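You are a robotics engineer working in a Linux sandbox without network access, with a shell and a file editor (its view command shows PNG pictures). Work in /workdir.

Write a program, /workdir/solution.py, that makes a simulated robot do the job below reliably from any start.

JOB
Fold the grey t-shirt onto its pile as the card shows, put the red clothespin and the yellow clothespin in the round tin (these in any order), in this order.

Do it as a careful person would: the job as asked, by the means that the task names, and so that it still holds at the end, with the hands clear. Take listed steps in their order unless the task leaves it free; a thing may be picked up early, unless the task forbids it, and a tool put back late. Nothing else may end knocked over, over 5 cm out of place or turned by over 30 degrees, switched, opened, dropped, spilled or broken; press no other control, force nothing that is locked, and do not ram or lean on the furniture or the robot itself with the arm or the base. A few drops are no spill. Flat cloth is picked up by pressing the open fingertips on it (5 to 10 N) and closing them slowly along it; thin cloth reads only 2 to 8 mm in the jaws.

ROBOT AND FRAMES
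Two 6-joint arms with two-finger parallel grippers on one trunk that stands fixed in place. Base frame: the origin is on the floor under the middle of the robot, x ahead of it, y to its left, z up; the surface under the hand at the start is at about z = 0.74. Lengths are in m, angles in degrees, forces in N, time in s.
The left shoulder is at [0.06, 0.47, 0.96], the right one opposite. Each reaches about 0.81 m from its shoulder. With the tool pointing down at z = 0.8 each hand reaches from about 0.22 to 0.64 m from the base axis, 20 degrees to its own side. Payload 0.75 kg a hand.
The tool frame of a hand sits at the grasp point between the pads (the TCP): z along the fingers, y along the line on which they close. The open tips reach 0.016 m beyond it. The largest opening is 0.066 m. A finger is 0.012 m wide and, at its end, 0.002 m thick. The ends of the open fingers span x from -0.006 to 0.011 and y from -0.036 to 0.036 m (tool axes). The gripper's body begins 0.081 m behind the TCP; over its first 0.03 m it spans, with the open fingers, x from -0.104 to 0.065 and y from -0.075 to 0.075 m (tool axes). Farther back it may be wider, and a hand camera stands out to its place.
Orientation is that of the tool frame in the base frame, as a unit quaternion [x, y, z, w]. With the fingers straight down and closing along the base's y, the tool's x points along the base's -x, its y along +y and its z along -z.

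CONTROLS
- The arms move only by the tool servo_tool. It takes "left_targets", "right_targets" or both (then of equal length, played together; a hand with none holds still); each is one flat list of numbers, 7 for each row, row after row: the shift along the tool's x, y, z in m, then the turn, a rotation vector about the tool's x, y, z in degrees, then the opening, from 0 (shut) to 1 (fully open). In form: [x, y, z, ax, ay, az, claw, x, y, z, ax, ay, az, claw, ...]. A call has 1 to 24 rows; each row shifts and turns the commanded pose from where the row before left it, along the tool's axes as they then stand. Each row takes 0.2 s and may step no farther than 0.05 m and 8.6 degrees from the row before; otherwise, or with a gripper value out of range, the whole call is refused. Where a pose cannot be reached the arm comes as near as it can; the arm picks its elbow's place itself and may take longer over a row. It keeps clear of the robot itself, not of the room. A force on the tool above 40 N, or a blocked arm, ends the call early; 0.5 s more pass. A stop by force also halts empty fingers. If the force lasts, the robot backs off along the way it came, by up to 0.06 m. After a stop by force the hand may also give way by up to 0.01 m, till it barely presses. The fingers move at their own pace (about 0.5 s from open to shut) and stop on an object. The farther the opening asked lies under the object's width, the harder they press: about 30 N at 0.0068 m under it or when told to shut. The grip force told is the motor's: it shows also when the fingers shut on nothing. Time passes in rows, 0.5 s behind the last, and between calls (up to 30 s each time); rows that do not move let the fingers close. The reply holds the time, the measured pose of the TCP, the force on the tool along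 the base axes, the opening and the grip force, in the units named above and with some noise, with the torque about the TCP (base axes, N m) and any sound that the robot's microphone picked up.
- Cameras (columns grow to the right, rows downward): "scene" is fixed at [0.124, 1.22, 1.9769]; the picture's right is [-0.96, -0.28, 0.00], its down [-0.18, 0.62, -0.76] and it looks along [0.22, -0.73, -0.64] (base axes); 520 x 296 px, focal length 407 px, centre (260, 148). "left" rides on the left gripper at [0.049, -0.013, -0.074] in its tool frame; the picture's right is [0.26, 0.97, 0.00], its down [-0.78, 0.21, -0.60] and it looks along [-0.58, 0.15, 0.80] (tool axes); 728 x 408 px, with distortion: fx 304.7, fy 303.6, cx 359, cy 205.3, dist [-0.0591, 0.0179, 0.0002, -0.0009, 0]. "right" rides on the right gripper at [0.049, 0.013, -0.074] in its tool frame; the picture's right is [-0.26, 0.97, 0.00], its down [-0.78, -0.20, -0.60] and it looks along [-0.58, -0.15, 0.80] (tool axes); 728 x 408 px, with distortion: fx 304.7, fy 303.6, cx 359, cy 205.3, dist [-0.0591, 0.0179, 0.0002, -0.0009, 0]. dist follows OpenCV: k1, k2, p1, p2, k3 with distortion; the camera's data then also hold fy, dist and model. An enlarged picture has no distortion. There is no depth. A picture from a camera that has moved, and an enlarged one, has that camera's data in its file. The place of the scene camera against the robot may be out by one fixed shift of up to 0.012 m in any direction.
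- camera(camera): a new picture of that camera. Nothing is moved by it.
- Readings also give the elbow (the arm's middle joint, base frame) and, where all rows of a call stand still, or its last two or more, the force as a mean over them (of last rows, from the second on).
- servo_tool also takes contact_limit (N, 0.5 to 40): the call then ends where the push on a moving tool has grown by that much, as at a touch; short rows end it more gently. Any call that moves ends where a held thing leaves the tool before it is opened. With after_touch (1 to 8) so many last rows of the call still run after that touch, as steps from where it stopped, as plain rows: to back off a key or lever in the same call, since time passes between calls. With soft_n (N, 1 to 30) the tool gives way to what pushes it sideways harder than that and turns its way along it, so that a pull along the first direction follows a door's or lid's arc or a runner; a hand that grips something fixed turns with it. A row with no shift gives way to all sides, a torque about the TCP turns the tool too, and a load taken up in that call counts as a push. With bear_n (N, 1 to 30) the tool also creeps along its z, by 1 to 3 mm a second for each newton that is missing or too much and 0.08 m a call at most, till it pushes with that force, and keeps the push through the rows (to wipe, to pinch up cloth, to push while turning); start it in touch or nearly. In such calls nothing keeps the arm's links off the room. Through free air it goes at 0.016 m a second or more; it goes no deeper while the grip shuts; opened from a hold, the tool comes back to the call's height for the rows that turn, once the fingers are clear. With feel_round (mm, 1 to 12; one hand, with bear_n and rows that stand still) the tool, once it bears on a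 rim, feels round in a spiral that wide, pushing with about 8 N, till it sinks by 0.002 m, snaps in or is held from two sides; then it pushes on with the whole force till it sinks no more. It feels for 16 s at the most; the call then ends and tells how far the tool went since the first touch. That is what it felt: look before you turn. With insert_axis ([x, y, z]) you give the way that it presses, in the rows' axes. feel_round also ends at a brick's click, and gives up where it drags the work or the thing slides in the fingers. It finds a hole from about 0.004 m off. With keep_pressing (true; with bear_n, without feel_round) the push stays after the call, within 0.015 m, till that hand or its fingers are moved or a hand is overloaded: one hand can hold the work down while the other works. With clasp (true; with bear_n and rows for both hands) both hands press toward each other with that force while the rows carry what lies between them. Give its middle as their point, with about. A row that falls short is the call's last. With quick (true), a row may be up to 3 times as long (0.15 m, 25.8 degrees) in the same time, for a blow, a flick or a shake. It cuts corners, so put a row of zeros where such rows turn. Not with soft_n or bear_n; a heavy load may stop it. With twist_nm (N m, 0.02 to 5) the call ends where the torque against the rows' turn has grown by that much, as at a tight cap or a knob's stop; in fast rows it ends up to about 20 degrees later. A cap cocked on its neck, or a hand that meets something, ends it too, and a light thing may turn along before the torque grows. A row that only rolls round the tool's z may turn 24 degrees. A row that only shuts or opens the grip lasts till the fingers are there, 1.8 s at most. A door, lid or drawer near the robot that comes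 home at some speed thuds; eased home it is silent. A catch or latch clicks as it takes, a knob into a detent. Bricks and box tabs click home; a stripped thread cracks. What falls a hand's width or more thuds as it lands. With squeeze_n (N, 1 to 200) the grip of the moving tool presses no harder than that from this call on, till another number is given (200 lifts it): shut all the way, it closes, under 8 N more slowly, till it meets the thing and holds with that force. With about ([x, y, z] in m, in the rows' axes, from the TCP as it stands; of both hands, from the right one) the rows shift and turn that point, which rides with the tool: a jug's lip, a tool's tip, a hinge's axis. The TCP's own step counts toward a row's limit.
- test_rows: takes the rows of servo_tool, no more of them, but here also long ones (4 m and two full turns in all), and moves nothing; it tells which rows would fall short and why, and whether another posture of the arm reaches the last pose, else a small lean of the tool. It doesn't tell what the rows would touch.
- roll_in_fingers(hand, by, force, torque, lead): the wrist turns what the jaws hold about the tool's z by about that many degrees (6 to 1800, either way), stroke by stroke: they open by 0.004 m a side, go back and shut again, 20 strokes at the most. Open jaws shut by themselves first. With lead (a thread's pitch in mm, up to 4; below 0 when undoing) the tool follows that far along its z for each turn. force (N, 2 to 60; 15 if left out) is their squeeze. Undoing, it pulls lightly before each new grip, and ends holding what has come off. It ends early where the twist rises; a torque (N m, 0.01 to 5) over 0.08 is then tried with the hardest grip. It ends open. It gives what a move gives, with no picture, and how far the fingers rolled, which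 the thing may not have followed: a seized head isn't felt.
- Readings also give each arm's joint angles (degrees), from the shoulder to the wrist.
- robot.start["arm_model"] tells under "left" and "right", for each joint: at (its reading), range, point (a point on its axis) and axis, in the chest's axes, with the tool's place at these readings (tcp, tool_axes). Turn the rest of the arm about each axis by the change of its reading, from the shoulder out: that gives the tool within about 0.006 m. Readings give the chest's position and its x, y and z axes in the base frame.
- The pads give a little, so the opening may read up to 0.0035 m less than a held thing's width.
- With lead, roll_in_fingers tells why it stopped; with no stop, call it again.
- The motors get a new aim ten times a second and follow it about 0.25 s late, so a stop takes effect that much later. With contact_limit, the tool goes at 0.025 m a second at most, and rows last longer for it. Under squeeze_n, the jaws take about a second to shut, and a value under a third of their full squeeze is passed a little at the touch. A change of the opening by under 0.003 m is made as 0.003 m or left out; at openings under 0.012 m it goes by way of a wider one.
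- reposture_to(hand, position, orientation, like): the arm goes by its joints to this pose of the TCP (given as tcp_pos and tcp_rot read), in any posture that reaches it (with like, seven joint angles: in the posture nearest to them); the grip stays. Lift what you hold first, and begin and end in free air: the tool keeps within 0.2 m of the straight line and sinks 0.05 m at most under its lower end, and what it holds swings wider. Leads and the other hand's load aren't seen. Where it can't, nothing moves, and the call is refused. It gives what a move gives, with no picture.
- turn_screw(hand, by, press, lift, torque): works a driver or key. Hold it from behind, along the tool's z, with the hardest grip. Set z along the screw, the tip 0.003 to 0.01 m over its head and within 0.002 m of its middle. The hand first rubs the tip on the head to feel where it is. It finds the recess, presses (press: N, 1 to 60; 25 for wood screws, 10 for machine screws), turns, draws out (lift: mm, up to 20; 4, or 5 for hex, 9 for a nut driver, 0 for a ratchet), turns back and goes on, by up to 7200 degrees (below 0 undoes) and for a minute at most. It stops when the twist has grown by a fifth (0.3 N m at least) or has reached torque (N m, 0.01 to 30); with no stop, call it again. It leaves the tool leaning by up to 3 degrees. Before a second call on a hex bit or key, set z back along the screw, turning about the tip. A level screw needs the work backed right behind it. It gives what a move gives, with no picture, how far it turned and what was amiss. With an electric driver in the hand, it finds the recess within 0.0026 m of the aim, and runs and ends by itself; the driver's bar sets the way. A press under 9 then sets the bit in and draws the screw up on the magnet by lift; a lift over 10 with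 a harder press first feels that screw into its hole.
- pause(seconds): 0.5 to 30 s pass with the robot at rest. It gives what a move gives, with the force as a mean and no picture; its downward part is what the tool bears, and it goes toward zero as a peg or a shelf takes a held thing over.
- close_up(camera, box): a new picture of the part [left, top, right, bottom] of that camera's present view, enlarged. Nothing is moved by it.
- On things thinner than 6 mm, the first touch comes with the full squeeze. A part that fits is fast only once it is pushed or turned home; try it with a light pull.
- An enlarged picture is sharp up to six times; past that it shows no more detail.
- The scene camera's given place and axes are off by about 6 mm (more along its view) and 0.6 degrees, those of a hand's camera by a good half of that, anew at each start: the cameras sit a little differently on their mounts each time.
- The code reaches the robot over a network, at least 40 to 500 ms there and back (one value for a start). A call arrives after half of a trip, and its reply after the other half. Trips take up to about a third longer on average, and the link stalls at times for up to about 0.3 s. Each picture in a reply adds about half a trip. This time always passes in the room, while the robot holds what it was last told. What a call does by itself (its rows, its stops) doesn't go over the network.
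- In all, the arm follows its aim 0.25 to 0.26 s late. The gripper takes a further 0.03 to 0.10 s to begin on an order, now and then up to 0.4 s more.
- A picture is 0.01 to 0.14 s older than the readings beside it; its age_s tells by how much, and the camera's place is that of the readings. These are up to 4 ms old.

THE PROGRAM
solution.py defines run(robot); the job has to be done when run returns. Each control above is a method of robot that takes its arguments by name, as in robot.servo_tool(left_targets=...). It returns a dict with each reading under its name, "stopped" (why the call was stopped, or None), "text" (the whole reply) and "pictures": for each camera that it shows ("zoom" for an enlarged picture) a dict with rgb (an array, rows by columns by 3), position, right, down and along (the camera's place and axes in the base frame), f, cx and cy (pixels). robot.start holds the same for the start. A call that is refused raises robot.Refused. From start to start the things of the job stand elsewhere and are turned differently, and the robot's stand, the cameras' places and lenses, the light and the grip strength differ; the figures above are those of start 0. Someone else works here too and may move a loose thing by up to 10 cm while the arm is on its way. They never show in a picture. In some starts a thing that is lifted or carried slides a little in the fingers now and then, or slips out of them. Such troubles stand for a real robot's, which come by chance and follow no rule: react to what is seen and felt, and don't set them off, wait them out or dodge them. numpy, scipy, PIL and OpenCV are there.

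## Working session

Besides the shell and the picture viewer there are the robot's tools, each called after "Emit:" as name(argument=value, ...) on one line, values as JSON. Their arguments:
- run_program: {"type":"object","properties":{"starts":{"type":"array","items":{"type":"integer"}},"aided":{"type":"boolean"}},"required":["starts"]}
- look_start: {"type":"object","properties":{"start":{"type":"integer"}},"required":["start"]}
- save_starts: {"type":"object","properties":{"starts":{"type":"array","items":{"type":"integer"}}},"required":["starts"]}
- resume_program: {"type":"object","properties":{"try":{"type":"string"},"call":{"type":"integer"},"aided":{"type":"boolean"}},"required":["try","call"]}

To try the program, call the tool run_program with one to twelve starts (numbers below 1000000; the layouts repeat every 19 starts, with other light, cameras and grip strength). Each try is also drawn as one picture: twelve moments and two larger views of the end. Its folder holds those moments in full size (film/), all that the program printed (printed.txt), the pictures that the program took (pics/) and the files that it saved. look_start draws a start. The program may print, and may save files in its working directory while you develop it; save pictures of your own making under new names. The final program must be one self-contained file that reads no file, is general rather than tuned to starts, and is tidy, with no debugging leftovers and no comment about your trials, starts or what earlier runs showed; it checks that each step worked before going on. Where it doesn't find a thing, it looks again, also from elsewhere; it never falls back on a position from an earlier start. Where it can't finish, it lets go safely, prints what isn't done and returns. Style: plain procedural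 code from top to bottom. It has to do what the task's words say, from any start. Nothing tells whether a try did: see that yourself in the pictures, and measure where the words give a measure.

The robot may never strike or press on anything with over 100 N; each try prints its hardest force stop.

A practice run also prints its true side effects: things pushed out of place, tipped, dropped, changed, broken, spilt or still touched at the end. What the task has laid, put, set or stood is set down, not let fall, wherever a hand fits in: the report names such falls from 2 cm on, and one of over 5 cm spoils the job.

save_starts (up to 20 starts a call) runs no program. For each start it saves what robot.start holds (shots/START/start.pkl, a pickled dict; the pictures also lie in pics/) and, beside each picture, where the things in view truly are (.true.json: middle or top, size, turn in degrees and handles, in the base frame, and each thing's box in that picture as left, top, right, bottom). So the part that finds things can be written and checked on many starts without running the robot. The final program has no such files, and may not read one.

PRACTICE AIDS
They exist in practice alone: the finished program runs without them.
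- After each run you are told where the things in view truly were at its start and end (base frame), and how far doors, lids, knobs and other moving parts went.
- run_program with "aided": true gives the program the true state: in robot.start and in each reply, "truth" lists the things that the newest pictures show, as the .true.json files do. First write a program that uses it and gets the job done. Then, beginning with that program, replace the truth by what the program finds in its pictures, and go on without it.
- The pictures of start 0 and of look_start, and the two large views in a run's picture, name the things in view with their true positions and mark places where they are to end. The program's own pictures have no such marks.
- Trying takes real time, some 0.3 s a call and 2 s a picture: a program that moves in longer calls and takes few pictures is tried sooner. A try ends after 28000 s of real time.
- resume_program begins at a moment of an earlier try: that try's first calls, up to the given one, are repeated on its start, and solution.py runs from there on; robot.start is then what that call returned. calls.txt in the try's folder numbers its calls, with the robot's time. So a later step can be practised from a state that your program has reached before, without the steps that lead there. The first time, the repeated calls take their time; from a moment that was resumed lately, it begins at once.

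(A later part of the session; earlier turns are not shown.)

View /workdir/v/a.png

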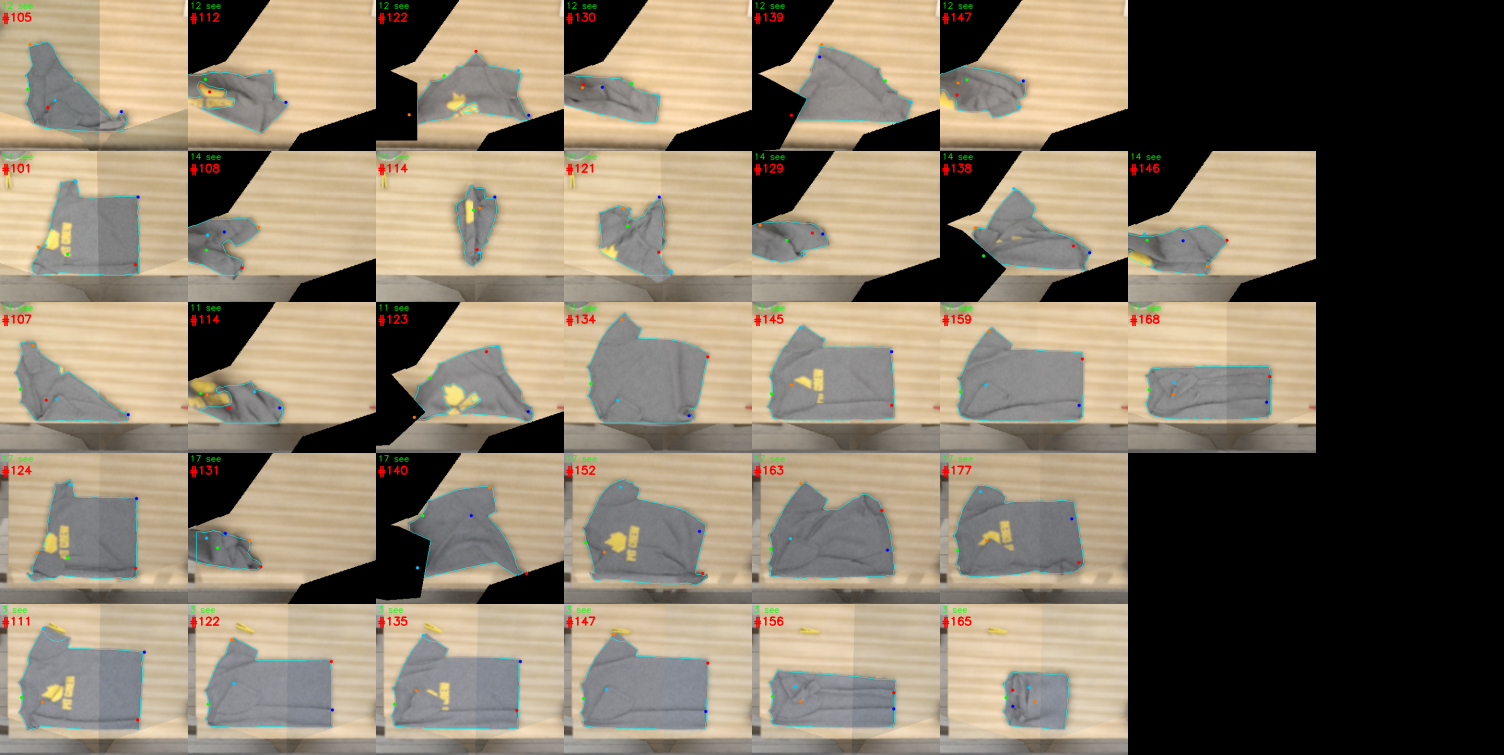

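```bash
cd /workdir && wc -l src/*.py dev/*.py | tail -60 && cat src/a_core.py
```

```text
   360 src/a_core.py
   312 src/b_see.py
   231 src/c_things.py
   132 src/d_cloth.py
   354 src/e_shirt.py
    23 src/f_run.py
   176 dev/base.py
    18 dev/big.py
    15 dev/big2.py
    29 dev/cal1.py
    36 dev/cal2.py
    46 dev/cal3.py
    63 dev/cal4.py
    22 dev/cal5.py
    31 dev/cal6.py
    26 dev/dbg.py
     8 dev/exp1.py
    83 dev/exp2.py
    36 dev/exp3.py
    44 dev/fake.py
    21 dev/fake2.py
     7 dev/fk2.py
    20 dev/fk3.py
    16 dev/flow.py
    29 dev/fr.py
    17 dev/ld.py
    10 dev/mkres.py
    15 dev/mont.py
    32 dev/ov.py
    25 dev/ov2.py
    34 dev/ov3.py
    18 dev/ov4.py
    16 dev/pinerr.py
    15 dev/res.py
    13 dev/seq.py
    21 dev/sheet.py
    39 dev/st1.py
    45 dev/st2.py
     1 dev/states.py
     6 dev/sv.py
    18 dev/t_fit.py
    13 dev/t_fit2.py
    11 dev/t_map.py
    15 dev/t_off.py
    20 dev/t_park.py
     8 dev/t_tin.py
    11 dev/tl.py
     7 dev/var1.py
    23 dev/vis.py
    28 dev/wipes.py
   110 dev/wrap.py
    18 dev/x_air.py
    19 dev/x_stereo.py
  2746 total
import itertools
import re

import cv2
import numpy as np
from scipy.spatial import cKDTree
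from scipy.spatial.transform import Rotation

HANDS = ("left", "right")
SIDE = {"left": 1, "right": -1}
SHOULDER = {"left": np.array([0.06, 0.47, 0.96]), "right": np.array([0.06, -0.47, 0.96])}
TABLE = 0.74
UP = np.array([0.0, 0.0, 1.0])

# What is known during one run: the robot, its last reply, the aims of the hands, the map.
S = {}


# ---------------------------------------------------------------- small geometry

def vec(*values):
    return np.array(values, float)


def at(xy, z):
    return vec(xy[0], xy[1], z)


def length(v):
    return float(np.linalg.norm(v))


def unit(v):
    return np.asarray(v, float) / max(length(v), 1e-9)


def heading(v):
    return float(np.degrees(np.arctan2(v[1], v[0])))


def toward(degrees):
    return vec(np.cos(np.radians(degrees)), np.sin(np.radians(degrees)))


def across(v):
    return vec(-v[1], v[0])


def wrap(degrees, period=360):
    return (degrees + period / 2) % period - period / 2


def spin(axis, degrees):
    """Rotation about the x, y or z axis (0, 1, 2)."""
    c, s = np.cos(np.radians(degrees)), np.sin(np.radians(degrees))
    j, k = (axis + 1) % 3, (axis + 2) % 3
    R = np.eye(3)
    R[j, j], R[j, k], R[k, j], R[k, k] = c, -s, s, c
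    return R


def tipped(R, degrees, azimuth):
    """R with a downward tool leaned so that its fingers point more toward the azimuth."""
    return spin(2, azimuth) @ spin(1, -degrees) @ spin(2, -azimuth) @ R


def tool(closing, lean=0.0, azimuth=0.0):
    """Tool pointing down, closing along the given heading, then leaned toward the azimuth."""
    return tipped(spin(2, closing - 90) @ np.diag([-1.0, 1.0, -1.0]), lean, azimuth)


def turn_between(R1, R2):
    return Rotation.from_matrix(R1.T @ R2).as_rotvec(degrees=True)


# ---------------------------------------------------------------- the arms

UPPER_ARM, FOREARM, HAND = vec(0.06, 0.0, 0.3), 0.3, 0.2
FLANGE = np.array([[0.0, 0.0, 1.0], [0.0, 1.0, 0.0], [-1.0, 0.0, 0.0]])
MIRROR = vec(-1, 1, 1, -1, 1, -1)
LOWEST_JOINTS = vec(-150, -85, 22, -110, 8, -170)
HIGHEST_JOINTS = vec(150, 68.5, 165, 110, 123, 170)


def chain(hand, q):
    """Elbow, wrist, TCP and tool axes for waist, shoulder, elbow, roll, pitch and roll angles."""
    R = spin(2, q[0])
    elbow = SHOULDER[hand] + R @ spin(1, q[1]) @ UPPER_ARM
    R = R @ spin(1, q[1] + q[2] - 90)
    wrist = elbow + FOREARM * R[:, 0]
    R = R @ spin(0, q[3]) @ spin(1, q[4])
    return elbow, wrist, wrist + HAND * R[:, 0], R @ spin(0, q[5]) @ FLANGE


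def pose_of(hand, q):
    return chain(hand, q)[2:]


def joints_for(hand, p, R):
    """Joint angles of the elbow-up posture for a pose, or None beyond the arm's length."""
    w = p - HAND * R[:, 2] - SHOULDER[hand]
    d, a, b = length(w), length(UPPER_ARM), FOREARM
    if not 0.02 < d < a + b - 1e-4:
        return None
    crank = np.arctan2(UPPER_ARM[0], UPPER_ARM[2])
    shoulder = np.arctan2(length(w[:2]), w[2]) - np.arccos((a * a + d * d - b * b) / (2 * a * d)) - crank
    elbow = np.pi - np.arccos((a * a + b * b - d * d) / (2 * a * b)) + crank
    M = (spin(2, heading(w)) @ spin(1, np.degrees(shoulder + elbow) - 90)).T @ R @ FLANGE.T
    return np.degrees([np.arctan2(w[1], w[0]), shoulder, elbow, np.arctan2(M[1, 0], -M[2, 0]),
                       np.arccos(np.clip(M[0, 0], -1, 1)), np.arctan2(M[0, 1], M[0, 2])])


def read_joints(hand, reply):
    q = np.delete(reply[hand + "_joint angles"], 2)
    return q * MIRROR if hand == "left" else q


def reaches(hand, p, R):
    q = joints_for(hand, p, R)
    if q is None:
        return False
    q = q - S["errors"][hand][:6]
    return bool(np.all(q >= LOWEST_JOINTS) and np.all(q <= HIGHEST_JOINTS))


def clears_stand(p, R):
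    """Whether the gripper's body stays off the robot's own stand."""
    x, _, z = p - 0.11 * R[:, 2]
    return p[0] > 0.21 and x > 0.255 - 0.65 * (z - 0.87)


def other(hand):
    return HANDS[hand == "left"]


def bearing(hand, p):
    return heading(np.asarray(p[:2]) - SHOULDER[hand][:2])


def within_reach(hand, p, R):
    """The pose itself, or else with the least outward lean, or else drawn in toward the shoulder."""
    inward = unit(SHOULDER[hand] + 0.1 * UP - p)
    for short in np.arange(0, 0.3, 0.004):
        for lean in range(0, 100, 1 if short == 0 else 3):
            pose = p + short * inward, tipped(R, lean, bearing(hand, p))
            if pose[0][2] + (0.07 if pose[1][2, 2] > -0.62 else 1) < TABLE + 0.14:
                break
            if reaches(hand, *pose):
                return pose
    return None


def where(hand):
    """The true pose of the TCP: the readings, corrected by the calibration."""
    reply = S["reply"]
    read = np.array(reply[hand + "_tcp_pos"]), Rotation.from_quat(reply[hand + "_tcp_rot"]).as_matrix()
    q = read_joints(hand, reply)
    (p0, R0), (p1, R1) = pose_of(hand, q), pose_of(hand, q + S["errors"][hand][:6])
    return read[0] + p1 - p0, R1 @ R0.T @ read[1]


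def fingertips(p, R):
    return p + R @ vec(0.0025, 0, 0.016)


def tcp_for(tips, R):
    return tips - R @ vec(0.0025, 0, 0.016)


def call(name, **arguments):
    reply = getattr(S["robot"], name)(**arguments)
    if "left_tcp_pos" in reply:
        S["reply"] = reply
    return reply


def take_stock(hand):
    """Go on from where the hand is measured to be."""
    reply = S["reply"]
    S["sent"][hand] = np.array(reply[hand + "_tcp_pos"]), Rotation.from_quat(reply[hand + "_tcp_rot"]).as_matrix()
    S["aim"][hand] = (*where(hand), S["aim"][hand][2])


def turning(hand, start, end, count):
    """The tool's axes between two poses: a small turn is made directly, a large one as the joints go."""
    q0, q1 = joints_for(hand, *start[:2]), joints_for(hand, *end[:2])
    turn, shares = turn_between(start[1], end[1]), np.linspace(0, 1, count + 1)
    if q0 is None or q1 is None or (length(turn) < 45 and np.abs(q1 - q0).max() < 150):
        return start[1] @ Rotation.from_rotvec(np.outer(shares, turn), degrees=True).as_matrix()
    return [pose_of(hand, q0 + f * (q1 - q0))[1] for f in shares]


def plan_leg(hand, start, end, count):
    """Poses along a straight line."""
    poses = []
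    for f, R in zip(np.arange(1, count + 1) / count, turning(hand, start, end, count)[1:]):
        pose = within_reach(hand, start[0] + f * (end[0] - start[0]), R) or (poses[-1] if poses else start)[:2]
        poses.append((*pose, start[2] + f * (end[2] - start[2])))
    return poses


def as_sent(hand, pose):
    q = joints_for(hand, *pose[:2])
    return pose[:2] if q is None else pose_of(hand, q - S["errors"][hand][:6])


def move(*way, tries=3):
    """Move through waypoints {hand: (position, axes, opening)}; None keeps a value.

    A waypoint may also give "rows" (at least so many) or "step" (m per row at most).
    Returns False if the robot ended the move early. High over the table, where the joints' friction
    alone can pass for a push, the move is taken up again after a stop.
    """
    hands = [h for h in HANDS if any(h in w for w in way)]
    if not hands:
        return True
    aim, sent = dict(S["aim"]), dict(S["sent"])
    rows = []
    for n, w in enumerate(way):
        ends, count = {}, w.get("rows", 1)
        for h in hands:
            p, R, grip = [old if new is None else new for old, new in zip(aim[h], w.get(h, (None,) * 3))]
            ends[h] = (*(within_reach(h, p, R) or aim[h][:2]), grip)
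            axes = turning(h, aim[h], ends[h], 6)
            count = max(count, length(ends[h][0] - aim[h][0]) / w.get("step", 0.046),
                        6 * max(length(turn_between(a, b)) for a, b in zip(axes, axes[1:])) / 8.2)
        for poses in zip(*[plan_leg(h, aim[h], ends[h], int(np.ceil(count - 1e-6))) for h in hands]):
            goal = {h: as_sent(h, pose) for h, pose in zip(hands, poses)}
            shift = {h: goal[h][0] - sent[h][0] for h in hands}
            turn = {h: turn_between(sent[h][1], goal[h][1]) for h in hands}
            parts = int(max(max(length(shift[h]) / 0.0495, length(turn[h]) / 8.55) for h in hands)) + 1
            for _ in range(parts):
                row = {"waypoint": n}
                for h, pose in zip(hands, poses):
                    p, R = sent[h]
                    sent[h] = p + shift[h] / parts, R @ Rotation.from_rotvec(turn[h] / parts, degrees=True).as_matrix()
                    row[h] = [*(R.T @ shift[h] / parts), *(turn[h] / parts), np.clip(pose[2], 0, 1)], sent[h], pose
                rows.append(row)
        aim.update(ends)
    for batch in np.array_split(rows, -(-len(rows) // 24)):
        targets = {h + "_targets": [float(v) for row in batch for v in row[h][0]] for h in hands}
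        reply = call("servo_tool", **targets)
        for h in hands:
            _, S["sent"][h], S["aim"][h] = batch[-1][h]
        if reply["stopped"] or "out of reach" in reply["text"]:
            for h in hands:
                take_stock(h)
            pushed = re.match(r"stopped in row (\d+).*force", reply["stopped"] or "")
            if pushed and tries > 1 and all(S["aim"][h][0][2] > TABLE + 0.2 for h in hands):
                return move(*way[batch[min(int(pushed[1]), len(batch)) - 1]["waypoint"]:], tries=tries - 1)
            return False
    return True


def lag(hand):
    """How far the hand has come to rest short of its aim."""
    return S["aim"][hand][0] - where(hand)[0]


def posture(hand, q, grip=1.0):
    """Waypoint for joint angles that are given for the left arm."""
    return (*pose_of(hand, vec(*q) * (1 if hand == "left" else MIRROR)), grip)


# ---------------------------------------------------------------- cameras

# The open fingers in a picture of the left hand's camera; the right one sees them mirrored.
FINGERS = ([(0, 85), (290, 80), (292, 140), (157, 408), (0, 408)],
           [(425, 175), (450, 130), (660, 226), (728, 236), (728, 408), (460, 408)])
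# Likely size of each error: six joint offsets (degrees), the camera's turn (degrees) and shift (m).
ERROR_SIZE = vec(1.5, 1.0, 1.0, 3, 3, 3, 0.3, 0.3, 0.3, 0.0025, 0.0025, 0.0025)


def photograph(hand):
    picture = call("camera", camera=hand)["pictures"][hand]
    clear = np.zeros(picture["rgb"].shape[:2], np.uint8)
    clear[3:-3, 3:-3] = 1
    cv2.fillPoly(clear, [np.array(finger) for finger in FINGERS], 0)
    return {"hand": hand, "picture": picture, "joints": read_joints(hand, S["reply"]),
            "clear": clear if hand == "left" else clear[:, ::-1].copy(), "other": where(other(hand))}


def camera_pose(view, errors):
    """True place and axes (as columns: right, down, along) of the camera that took a view."""
    picture, hand, q = view["picture"], view["hand"], view["joints"]
    (p0, R0), (p1, R1) = pose_of(hand, q), pose_of(hand, q + errors[:6])
    axes = R1 @ R0.T @ np.array([picture["right"], picture["down"], picture["along"]]).T
    axes = axes @ spin(0, errors[6]) @ spin(1, errors[7]) @ spin(2, errors[8])
    return p1 + R1 @ R0.T @ (np.array(picture["position"]) - p0) + axes @ errors[9:12], axes


def pixels_of(view, points):
    """Where points of the base frame show in a view, and the camera's place."""
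    picture = view["picture"]
    place, axes = camera_pose(view, S["errors"][view["hand"]])
    d = (points - place) @ axes
    x, y = np.moveaxis(d[..., :2] / np.maximum(d[..., 2:], 1e-3), -1, 0)
    r2 = np.minimum(x * x + y * y, 3.0)
    k1, k2, p1, p2, k3 = picture["dist"]
    gain = 1 + r2 * (k1 + r2 * (k2 + r2 * k3))
    u = picture["cx"] + picture["f"] * (x * gain + 2 * p1 * x * y + p2 * (r2 + 2 * x * x))
    v = picture["cy"] + picture["fy"] * (y * gain + 2 * p2 * x * y + p1 * (r2 + 2 * y * y))
    return np.where((r2 < 3.0)[..., None], np.stack([u, v], -1) - 0.5, -1e4).astype(np.float32), place


def features(view):
    """Rays (in the camera's axes) and descriptors of the distinctive spots of a view."""
    picture = view["picture"]
    grey = cv2.cvtColor(picture["rgb"], cv2.COLOR_RGB2GRAY)
    spots, marks = cv2.SIFT_create(1200, contrastThreshold=0.015).detectAndCompute(grey, view["clear"])
    if len(spots) < 3:
        return np.zeros((3, 3)), np.zeros((3, 128), np.float32)
    K = np.array([[picture["f"], 0, picture["cx"]], [0, picture["fy"], picture["cy"]], [0, 0, 1]])
    flat = cv2.undistortPoints(np.array([[s.pt] for s in spots]) + 0.25, K, vec(*picture["dist"]))[:, 0]
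    rays = np.c_[flat, np.ones(len(flat))]
    return rays / np.linalg.norm(rays, axis=1)[:, None], np.sqrt(marks / marks.sum(1, keepdims=True))


def calibrate(views):
    """Find the joint and camera errors for which the rays to the same spots meet. Returns how many do."""
    found = [features(view) for view in views]
    pairs = []
    for i, j in itertools.combinations(range(len(views)), 2):
        alike = found[i][1] @ found[j][1].T
        best = alike.argmax(1)
        second, first = np.sqrt(np.maximum(2 - 2 * np.sort(alike, 1)[:, -2:], 0)).T
        for n in np.flatnonzero((first < 0.75 * second) & (alike.argmax(0)[best] == np.arange(len(best)))):
            pairs.append([i, j, *found[i][0][n], *found[j][0][best[n]]])
    if len(pairs) < 50:
        return 0
    pairs = np.array(pairs)
    i, j = pairs[:, :2].astype(int).T

    def misses(x):
        errors = dict(zip(HANDS, x.reshape(2, -1) * ERROR_SIZE))
        places, axes = map(np.array, zip(*[camera_pose(view, errors[view["hand"]]) for view in views]))
        a, b = np.einsum("nij,nj->ni", axes[i], pairs[:, 2:5]), np.einsum("nij,nj->ni", axes[j], pairs[:, 5:8])
        base = places[j] - places[i]
        spread = (np.cross(a, base) ** 2).sum(1) + (np.cross(b, base) ** 2).sum(1)
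        return views[0]["picture"]["f"] * (np.cross(a, b) * base).sum(1) / np.sqrt(spread + 1e-12)

    x = np.zeros(2 * len(ERROR_SIZE))
    for scale in (25, 20, 15, 12, 8, 6, 4, 3, 2, 1.5, 1, 1, 0.8, 0.8, 0.8):
        miss = misses(x)
        slope = np.array([misses(x + 1e-4 * e) - miss for e in np.eye(len(x))]).T / 1e-4
        weight = 1 / (scale * (1 + (miss / scale) ** 2)) ** 2
        x -= np.linalg.solve(slope.T @ (slope * weight[:, None]) + np.eye(len(x)), slope.T @ (weight * miss) + x)
    S["errors"] = dict(zip(HANDS, x.reshape(2, -1) * ERROR_SIZE))
    for hand in HANDS:
        q = joints_for(hand, *S["sent"][hand])
        S["aim"][hand] = (*pose_of(hand, q + S["errors"][hand][:6]), S["aim"][hand][2])
    return int(np.sum(np.abs(misses(x)) < 1.5))


def begin(robot):
    S.clear()
    S.update(robot=robot, reply=robot.start, sent={}, closing={}, axes={}, aim={h: (None, None, 1.0) for h in HANDS},
             errors={h: np.zeros(len(ERROR_SIZE)) for h in HANDS})
    for hand in HANDS:
        take_stock(hand)
```

```bash
cd /workdir && cat src/b_see.py
```

```text
# ---------------------------------------------------------------- looking at the table

# Postures of the left arm (the right one mirrors them) for the first look round.
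SURVEY = [(-42, 27, 73, 0, 82, 0), (-40, 15, 85, 10, 70, 40), (-40, -1, 66, 24, 112, 39),
          (-36, -24, 74, -24, 112, -29), (-30, 0, 100, -35, 75, -60), (-15, 6, 43, -55, 107, -100),
          (20, -22, 60, -25, 110, -90), (0, -17, 31, 0, 98, -160), (-32, 1, 33, -9, 90, -160),
          (-28, -4, 42, -48, 112, -101)]
OVERVIEW = SURVEY[-1]
ASIDE = (10, *OVERVIEW[1:])
TIN_RADIUS, TIN_RIM = 0.055, TABLE + 0.05
PINS = ("red", "yellow")
SIZE = {"tin": TIN_RADIUS, "red": 0.037, "yellow": 0.037}
GRIPPER = np.array([*itertools.product((-0.11, 0.08), (-0.08, 0.08), (-0.07, -0.2)), (0, 0, 0.016)])
# Charts are top views: rows run along x, columns along y.
CELL = 0.002
CORNER = vec(0.1, -0.9)
GRID = np.stack(np.meshgrid(np.arange(0.1, 0.9, CELL), np.arange(-0.9, 0.64, CELL), indexing="ij"), -1)


def cell_of(xy):
    """Column and row of points, as OpenCV wants them."""
    return np.round((np.asarray(xy)[..., :2] - CORNER) / CELL).astype(np.int32)[..., ::-1]


def disc(radius):
    size = 2 * int(round(radius / CELL)) + 1
    return cv2.getStructuringElement(cv2.MORPH_ELLIPSE, (size, size))


def grown(mask, margin):
    """The mask widened by a margin, or narrowed by a negative one."""
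    change = cv2.dilate if margin > 0 else cv2.erode
    return change(mask.astype(np.uint8), disc(abs(margin))) > 0


def blobs(mask):
    """The connected parts of a mask, largest first."""
    count, labels, stats, _ = cv2.connectedComponentsWithStats(mask.astype(np.uint8))
    return [labels == n for n in sorted(range(1, count), key=lambda n: -stats[n, 4])[:12]]


def area(mask):
    return mask.sum() * CELL * CELL


def filled(mask):
    outlines, _ = cv2.findContours(mask.astype(np.uint8), cv2.RETR_EXTERNAL, cv2.CHAIN_APPROX_NONE)
    return cv2.drawContours(np.zeros(mask.shape, np.uint8), outlines, -1, 1, -1) > 0


def outline(mask):
    outlines, _ = cv2.findContours(mask.astype(np.uint8), cv2.RETR_EXTERNAL, cv2.CHAIN_APPROX_NONE)
    return CORNER + CELL * max(outlines, key=len)[:, 0, ::-1]


def patch(corners):
    return cv2.fillPoly(np.zeros(GRID.shape[:2], np.uint8), [cell_of(corners)], 1) > 0


def spot_of(xy, radius):
    return np.linalg.norm(GRID - xy, axis=2) < radius


def clearance(mask):
    """For each spot, how far it is from the mask."""
    return CELL * cv2.distanceTransform((~mask).astype(np.uint8), cv2.DIST_L2, 5)


def value_at(image, xy):
    column, row = np.moveaxis(cell_of(xy), -1, 0)
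    return image[row.clip(0, image.shape[0] - 1), column.clip(0, image.shape[1] - 1)]


def hidden_by_hand(view, place, z):
    """The part of the level z that the other hand hides from a camera above it."""
    p, R = view["other"]
    corners = p + GRIPPER @ R.T
    if corners[:, 2].max() > place[2] - 0.1:
        return np.zeros(GRID.shape[:2], bool)
    shadow = place + (corners - place) * (place[2] - z) / (place[2] - corners[:, 2:])
    return patch(cv2.convexHull(shadow[:, :2].astype(np.float32))[:, 0])


def chart(view, z):
    """A view laid onto the level z: its colours against the wood's, what it covers, how steeply."""
    points = np.dstack([GRID, np.full(GRID.shape[:2], z)])
    pixels, place = pixels_of(view, points)
    rgb = cv2.GaussianBlur(view["picture"]["rgb"].astype(np.float32), (0, 0), 0.6) + 3
    rgb = cv2.remap(rgb, pixels, None, cv2.INTER_LINEAR, borderValue=(3, 3, 3))
    seen = (cv2.remap(view["clear"], pixels, None, cv2.INTER_NEAREST) > 0) & ~hidden_by_hand(view, place, z)
    slant = np.linalg.norm(GRID - place[:2], axis=2) / (place[2] - z)
    if "wood" not in view:
        warm = seen & (rgb[..., 0] > 1.3 * rgb[..., 2]) & (rgb[..., 0] > 90) & S.get("table", GRID[..., 0] > 0.25)
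        view["wood"] = np.median(rgb[warm], axis=0) if warm.sum() > 500 else vec(180, 150, 106)
    red, green, blue = np.moveaxis(np.log(rgb / view["wood"]), -1, 0)
    return {"seen": seen & (slant < 2.2), "slant": slant, "rgb": rgb, "light": green, "warm": red - blue,
            "yellow": (green - blue > 0.42) & (red - green < 0.17) & (green > -1.0),
            "red": (red - green > 0.45) & (red > -1.4)}


def merged(charts):
    """Each spot as the steepest view of it shows it."""
    best = np.argmin([np.where(c["seen"], c["slant"], 9) for c in charts], axis=0)
    rows, columns = np.indices(best.shape)
    return {key: np.array([c[key] for c in charts])[best, rows, columns] for key in charts[0]}


def is_wood(c):
    return c["seen"] & (c["warm"] > -0.27) & (c["light"] > -1.0) & ~c["yellow"] & ~c["red"]


def views_from(q, hands=HANDS):
    move({h: posture(h, q) for h in hands}, {"rows": 2})
    return [photograph(h) for h in hands]


def look(hands=HANDS):
    return views_from(OVERVIEW, hands)


def watching(hand, xy, distance):
    """Waypoint from which the hand's camera sees a place on the table as steeply as it can."""
    azimuth = bearing(hand, xy)
    for lean in range(-10, 70, 4):
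        R = tool(azimuth + 90, lean, azimuth)
        p = at(xy, TABLE) - R @ (distance * vec(-0.34, 0, 0.94) + vec(0.049, 0, -0.074))
        if reaches(hand, p, R):
            break
    return p, R, 1.0


def look_at(hand, xy, distance):
    p, R, grip = watching(hand, xy, distance)
    move({hand: (p, R, grip)}, {"rows": 2})
    return [photograph(hand)]


def wood_share(views, z):
    """For each spot of the level z, the share of the views in which it shows wood (-1 if unseen)."""
    charts = [chart(view, z) for view in views]
    seen = np.sum([c["seen"] for c in charts], axis=0)
    return np.where(seen > 0, np.sum([is_wood(c) for c in charts], axis=0) / np.maximum(seen, 1), -1)


def find_pin(views, colour):
    """Middle and heading of a clothespin that lies on the table, from the steepest view of it."""
    found, free = [], grown(S["table"], 0.02) & ~grown(S["pile"]["mask"], 0.016)
    for view in views:
        c = chart(view, TABLE + 0.007)
        for blob in blobs(grown(grown(c[colour] & c["seen"] & free, 0.004), -0.004)):
            points = GRID[blob]
            if len(points) < 50:
                break
            along = np.linalg.svd(points - points.mean(0), full_matrices=False)[2]
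            low, high = (points @ along.T).min(0), (points @ along.T).max(0)
            ring = grown(blob, 0.016) & ~grown(blob, 0.008)
            if 0.055 < high[0] - low[0] < 0.09 and high[1] - low[1] < 0.035 and c["seen"][ring].all() \
                    and is_wood(c)[ring].mean() > 0.5:
                found.append((c["slant"][blob].mean(), (low + high) / 2 @ along, heading(along[0])))
    return min(found, key=lambda f: f[0])[1:] if found else None


def find_tin(views):
    """Middle of the tin: at the height of its rim it is a disc of metal with wood all round."""
    share = wood_share(views, TIN_RIM)
    metal, wood = ((share >= 0) & (share < 0.4)).astype(np.float32), (share > 0.4).astype(np.float32)
    steps = np.arange(-36, 37) * CELL
    radius = np.hypot(*np.meshgrid(steps, steps))

    def mean_over(image, inner, outer):
        ring = ((radius >= inner) & (radius <= outer)).astype(np.float32)
        return cv2.filter2D(image.astype(np.float32), -1, ring / ring.sum())

    score = (mean_over(metal, 0, 0.04) + mean_over(metal, 0.04, TIN_RADIUS - 0.002)
             + mean_over(wood, TIN_RADIUS + 0.002, 0.07)) * (S["table"] & ~S["tall"] & ~S["pile"]["mask"])
    return GRID[score > score.max() - 0.01].mean(0) if score.max() > 2.6 else None


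def find_thing(views, name):
    """Middle and heading of the tin or a clothespin, or None."""
    if name in PINS:
        return find_pin(views, name)
    middle = find_tin(views)
    return None if middle is None else (middle, 0.0)


def find_pile(views):
    """Footprint of the pile and the way its collars point; the print lies at the end away from them."""
    share = wood_share(views, TABLE + 0.03)
    c = merged([chart(view, TABLE + 0.035) for view in views])
    solid = (((share >= 0) & (share < 0.35) & (c["light"] < -0.2)) | grown(c["yellow"], 0.004)) & S["table"]
    solid = filled(grown(grown(solid, 0.004), -0.004))
    best = None
    for core in blobs(grown(solid, -0.04)):
        blob = grown(core, 0.056) & solid
        _, size, angle = cv2.minAreaRect(GRID[blob].astype(np.float32))
        mark = blob & c["yellow"]
        square = area(blob) / (size[0] * size[1])
        if 0.03 < area(blob) < 0.08 and area(mark) > 0.002 and (best is None or square > best[0]):
            middle = GRID[blob].mean(0)
            rough = heading(middle - GRID[mark].mean(0))
            best = square, {"mask": blob, "middle": middle, "collar": toward(rough + wrap(angle - rough, 90))}
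    return best[1] if best and best[0] > 0.8 else None


def map_table(views):
    """Note the table's edges and what stands on it for good. Returns False if the pile isn't found."""
    share = wood_share(views, TABLE)
    top = blobs(grown(share > 0.85, -0.012))[0]
    x, y = GRID[..., 0], GRID[..., 1]
    S["near"] = np.percentile(np.where(top, x, 9).min(0)[top.any(0)], 30) - 0.012
    S["left"] = np.percentile(np.where(top, y, -9).max(1)[top.any(1)], 60) + 0.012
    S["right"] = np.percentile(np.where(top, y, 9).min(1)[top.any(1)], 25) - 0.012
    S["table"] = (x > S["near"]) & (y < S["left"]) & (y > S["right"])
    S["pile"] = find_pile(views)
    if S["pile"] is None:
        return False
    c = merged([chart(view, TABLE) for view in views])
    solid = S["table"] & (share >= 0) & (share < 0.3) & ~c["yellow"] & ~c["red"]
    white = grown(grown(solid & (c["light"] > -0.15), 0.008), -0.02)
    S["tall"] = np.any([grown(blob, 0.02) for blob in blobs(white) if GRID[blob][:, 0].max() > 0.7] + [x > 9], axis=0)
    # The shirt is laid out with the middle of its near edge here and its collar to the left.
    S["spot"] = vec(max(0.285, S["near"] + 0.027), min(0.06, S["left"] - 0.275))
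    return True


def find_shirt(views, z=TABLE + 0.004):
    """Mask of the shirt that is being worked on, and of its print; None if it isn't seen."""
    c = merged([chart(view, z) for view in views])
    free = S["table"] & ~S["tall"] & ~grown(S["pile"]["mask"], 0.012)
    for name, (middle, _) in S["things"].items():
        free &= ~spot_of(middle, SIZE[name] + 0.012)
    cloth = c["seen"] & free & (((c["warm"] < -0.27) & (c["light"] < 0.1)) | c["yellow"])
    parts = blobs(grown(grown(filled(grown(grown(cloth, 0.004), -0.004)), -0.006), 0.006))
    if not parts or area(parts[0]) < 0.008:
        return None
    return {"mask": parts[0], "print": grown(parts[0], -0.006) & c["yellow"], "chart": c}


def see_shirt(*hands):
    """Look at the shirt with these hands' cameras."""
    for _ in range(3):
        if move({h: posture(h, OVERVIEW) for h in hands}, {"rows": 1}):
            break
        rise(hands, 0.25)
    return find_shirt([photograph(h) for h in hands])


# The outline of a flat t-shirt: so far to the right of its middle line, so far up from its hem.
SLEEVE_TIP, HEM_CORNER = (0.272, 0.36), (0.173, 0.0)
TOP_EDGE = [(0.0, 0.457), (0.035, 0.462), (0.057, 0.475), (0.16, 0.431), SLEEVE_TIP, (0.212, 0.27)]
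HALF = np.array([*TOP_EDGE, (0.174, 0.282), HEM_CORNER])
PATTERN = np.vstack([HALF, HALF[:0:-1] * (-1, 1)])


def on_pattern(fit, points):
    """Where points of the pattern lie on the table."""
    return fit["hem"] + np.asarray(points) @ np.array([-across(fit["up"]), fit["up"]])


def fit_pattern(shirt, collars, beyond):
    """Match the pattern to the part of the shirt beyond an x, with its collar toward one of the headings.

    Gives the middle of the hem, the way up to the collar, and the mean gap between the outlines.
    """
    valid = shirt["chart"]["seen"] & (GRID[..., 0] > beyond) & (GRID[..., 1] < S["left"] - 0.01)
    weight = (valid * (2 * shirt["mask"] - 1)).astype(np.float32)[::2, 200::2]
    fits = []
    for collar in collars:
        up = toward(collar)
        corners = on_pattern({"hem": -0.23 * up, "up": up}, PATTERN)[:, ::-1] / (2 * CELL) + 75
        stencil = cv2.fillPoly(np.zeros((151, 151), np.uint8), [np.round(8 * corners).astype(np.int32)], 1, shift=3)
        score = cv2.filter2D(weight, -1, stencil.astype(np.float32), borderType=cv2.BORDER_CONSTANT)
        _, best, _, (column, row) = cv2.minMaxLoc(score)
        fits.append((best, collar, GRID[::2, 200::2][row, column] - 0.23 * up))
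    best, collar, hem = max(fits, key=lambda fit: fit[0])
    edge = CELL * max(value_at(valid, outline(shirt["mask"])).sum(), 1)
    return {"hem": hem, "up": toward(collar), "gap": (np.sum(weight > 0) - best) * (2 * CELL) ** 2 / edge, "edge": edge}


def fit_part(shirt, fit, corners):
    """Refine a match for the part of the pattern's outline that runs through these corners."""
    points = np.vstack([np.linspace(a, b, int(length(vec(*b) - a) / 0.005)) for a, b in zip(corners, corners[1:])])
    edge, fit = cKDTree(outline(shirt["mask"])), dict(fit)
    for _ in range(80):
        placed = on_pattern(fit, points)
        placed = placed[placed[:, 1] <= max(S["left"] - 0.012, np.percentile(placed[:, 1], 20))]
        misses, nearest = edge.query(placed)
        weight = 1 / (0.004 + misses)
        a, b = (np.average(p, 0, weight) for p in (placed, edge.data[nearest]))
        H = (weight[:, None] * (placed - a)).T @ (edge.data[nearest] - b)
        R = spin(2, heading((H[0, 0] + H[1, 1], H[0, 1] - H[1, 0])))[:2, :2]
        fit.update(hem=b + R @ (fit["hem"] - a), up=R @ fit["up"], gap=np.percentile(misses, 90))
    return fit


def survey():
    """Look all round, calibrate arms and cameras, and find everything. Returns what is missing."""
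    views = []
    for postures in (SURVEY, SURVEY[-2::-1]):
        views += [view for q in postures for view in views_from(q)]
        calibrate(views[-2 * len(SURVEY):])
        missing = ["pile"]
        if map_table(views):
            found = {name: find_thing(views[4:], name) for name in SIZE}
            S["things"] = {name: place for name, place in found.items() if place is not None}
            heap = find_shirt(views[-4:])
            S["heap"] = heap and heap["mask"]
            missing = [name for name in SIZE if found[name] is None] + ["shirt"] * (heap is None)
        if not missing:
            break
    return missing
```

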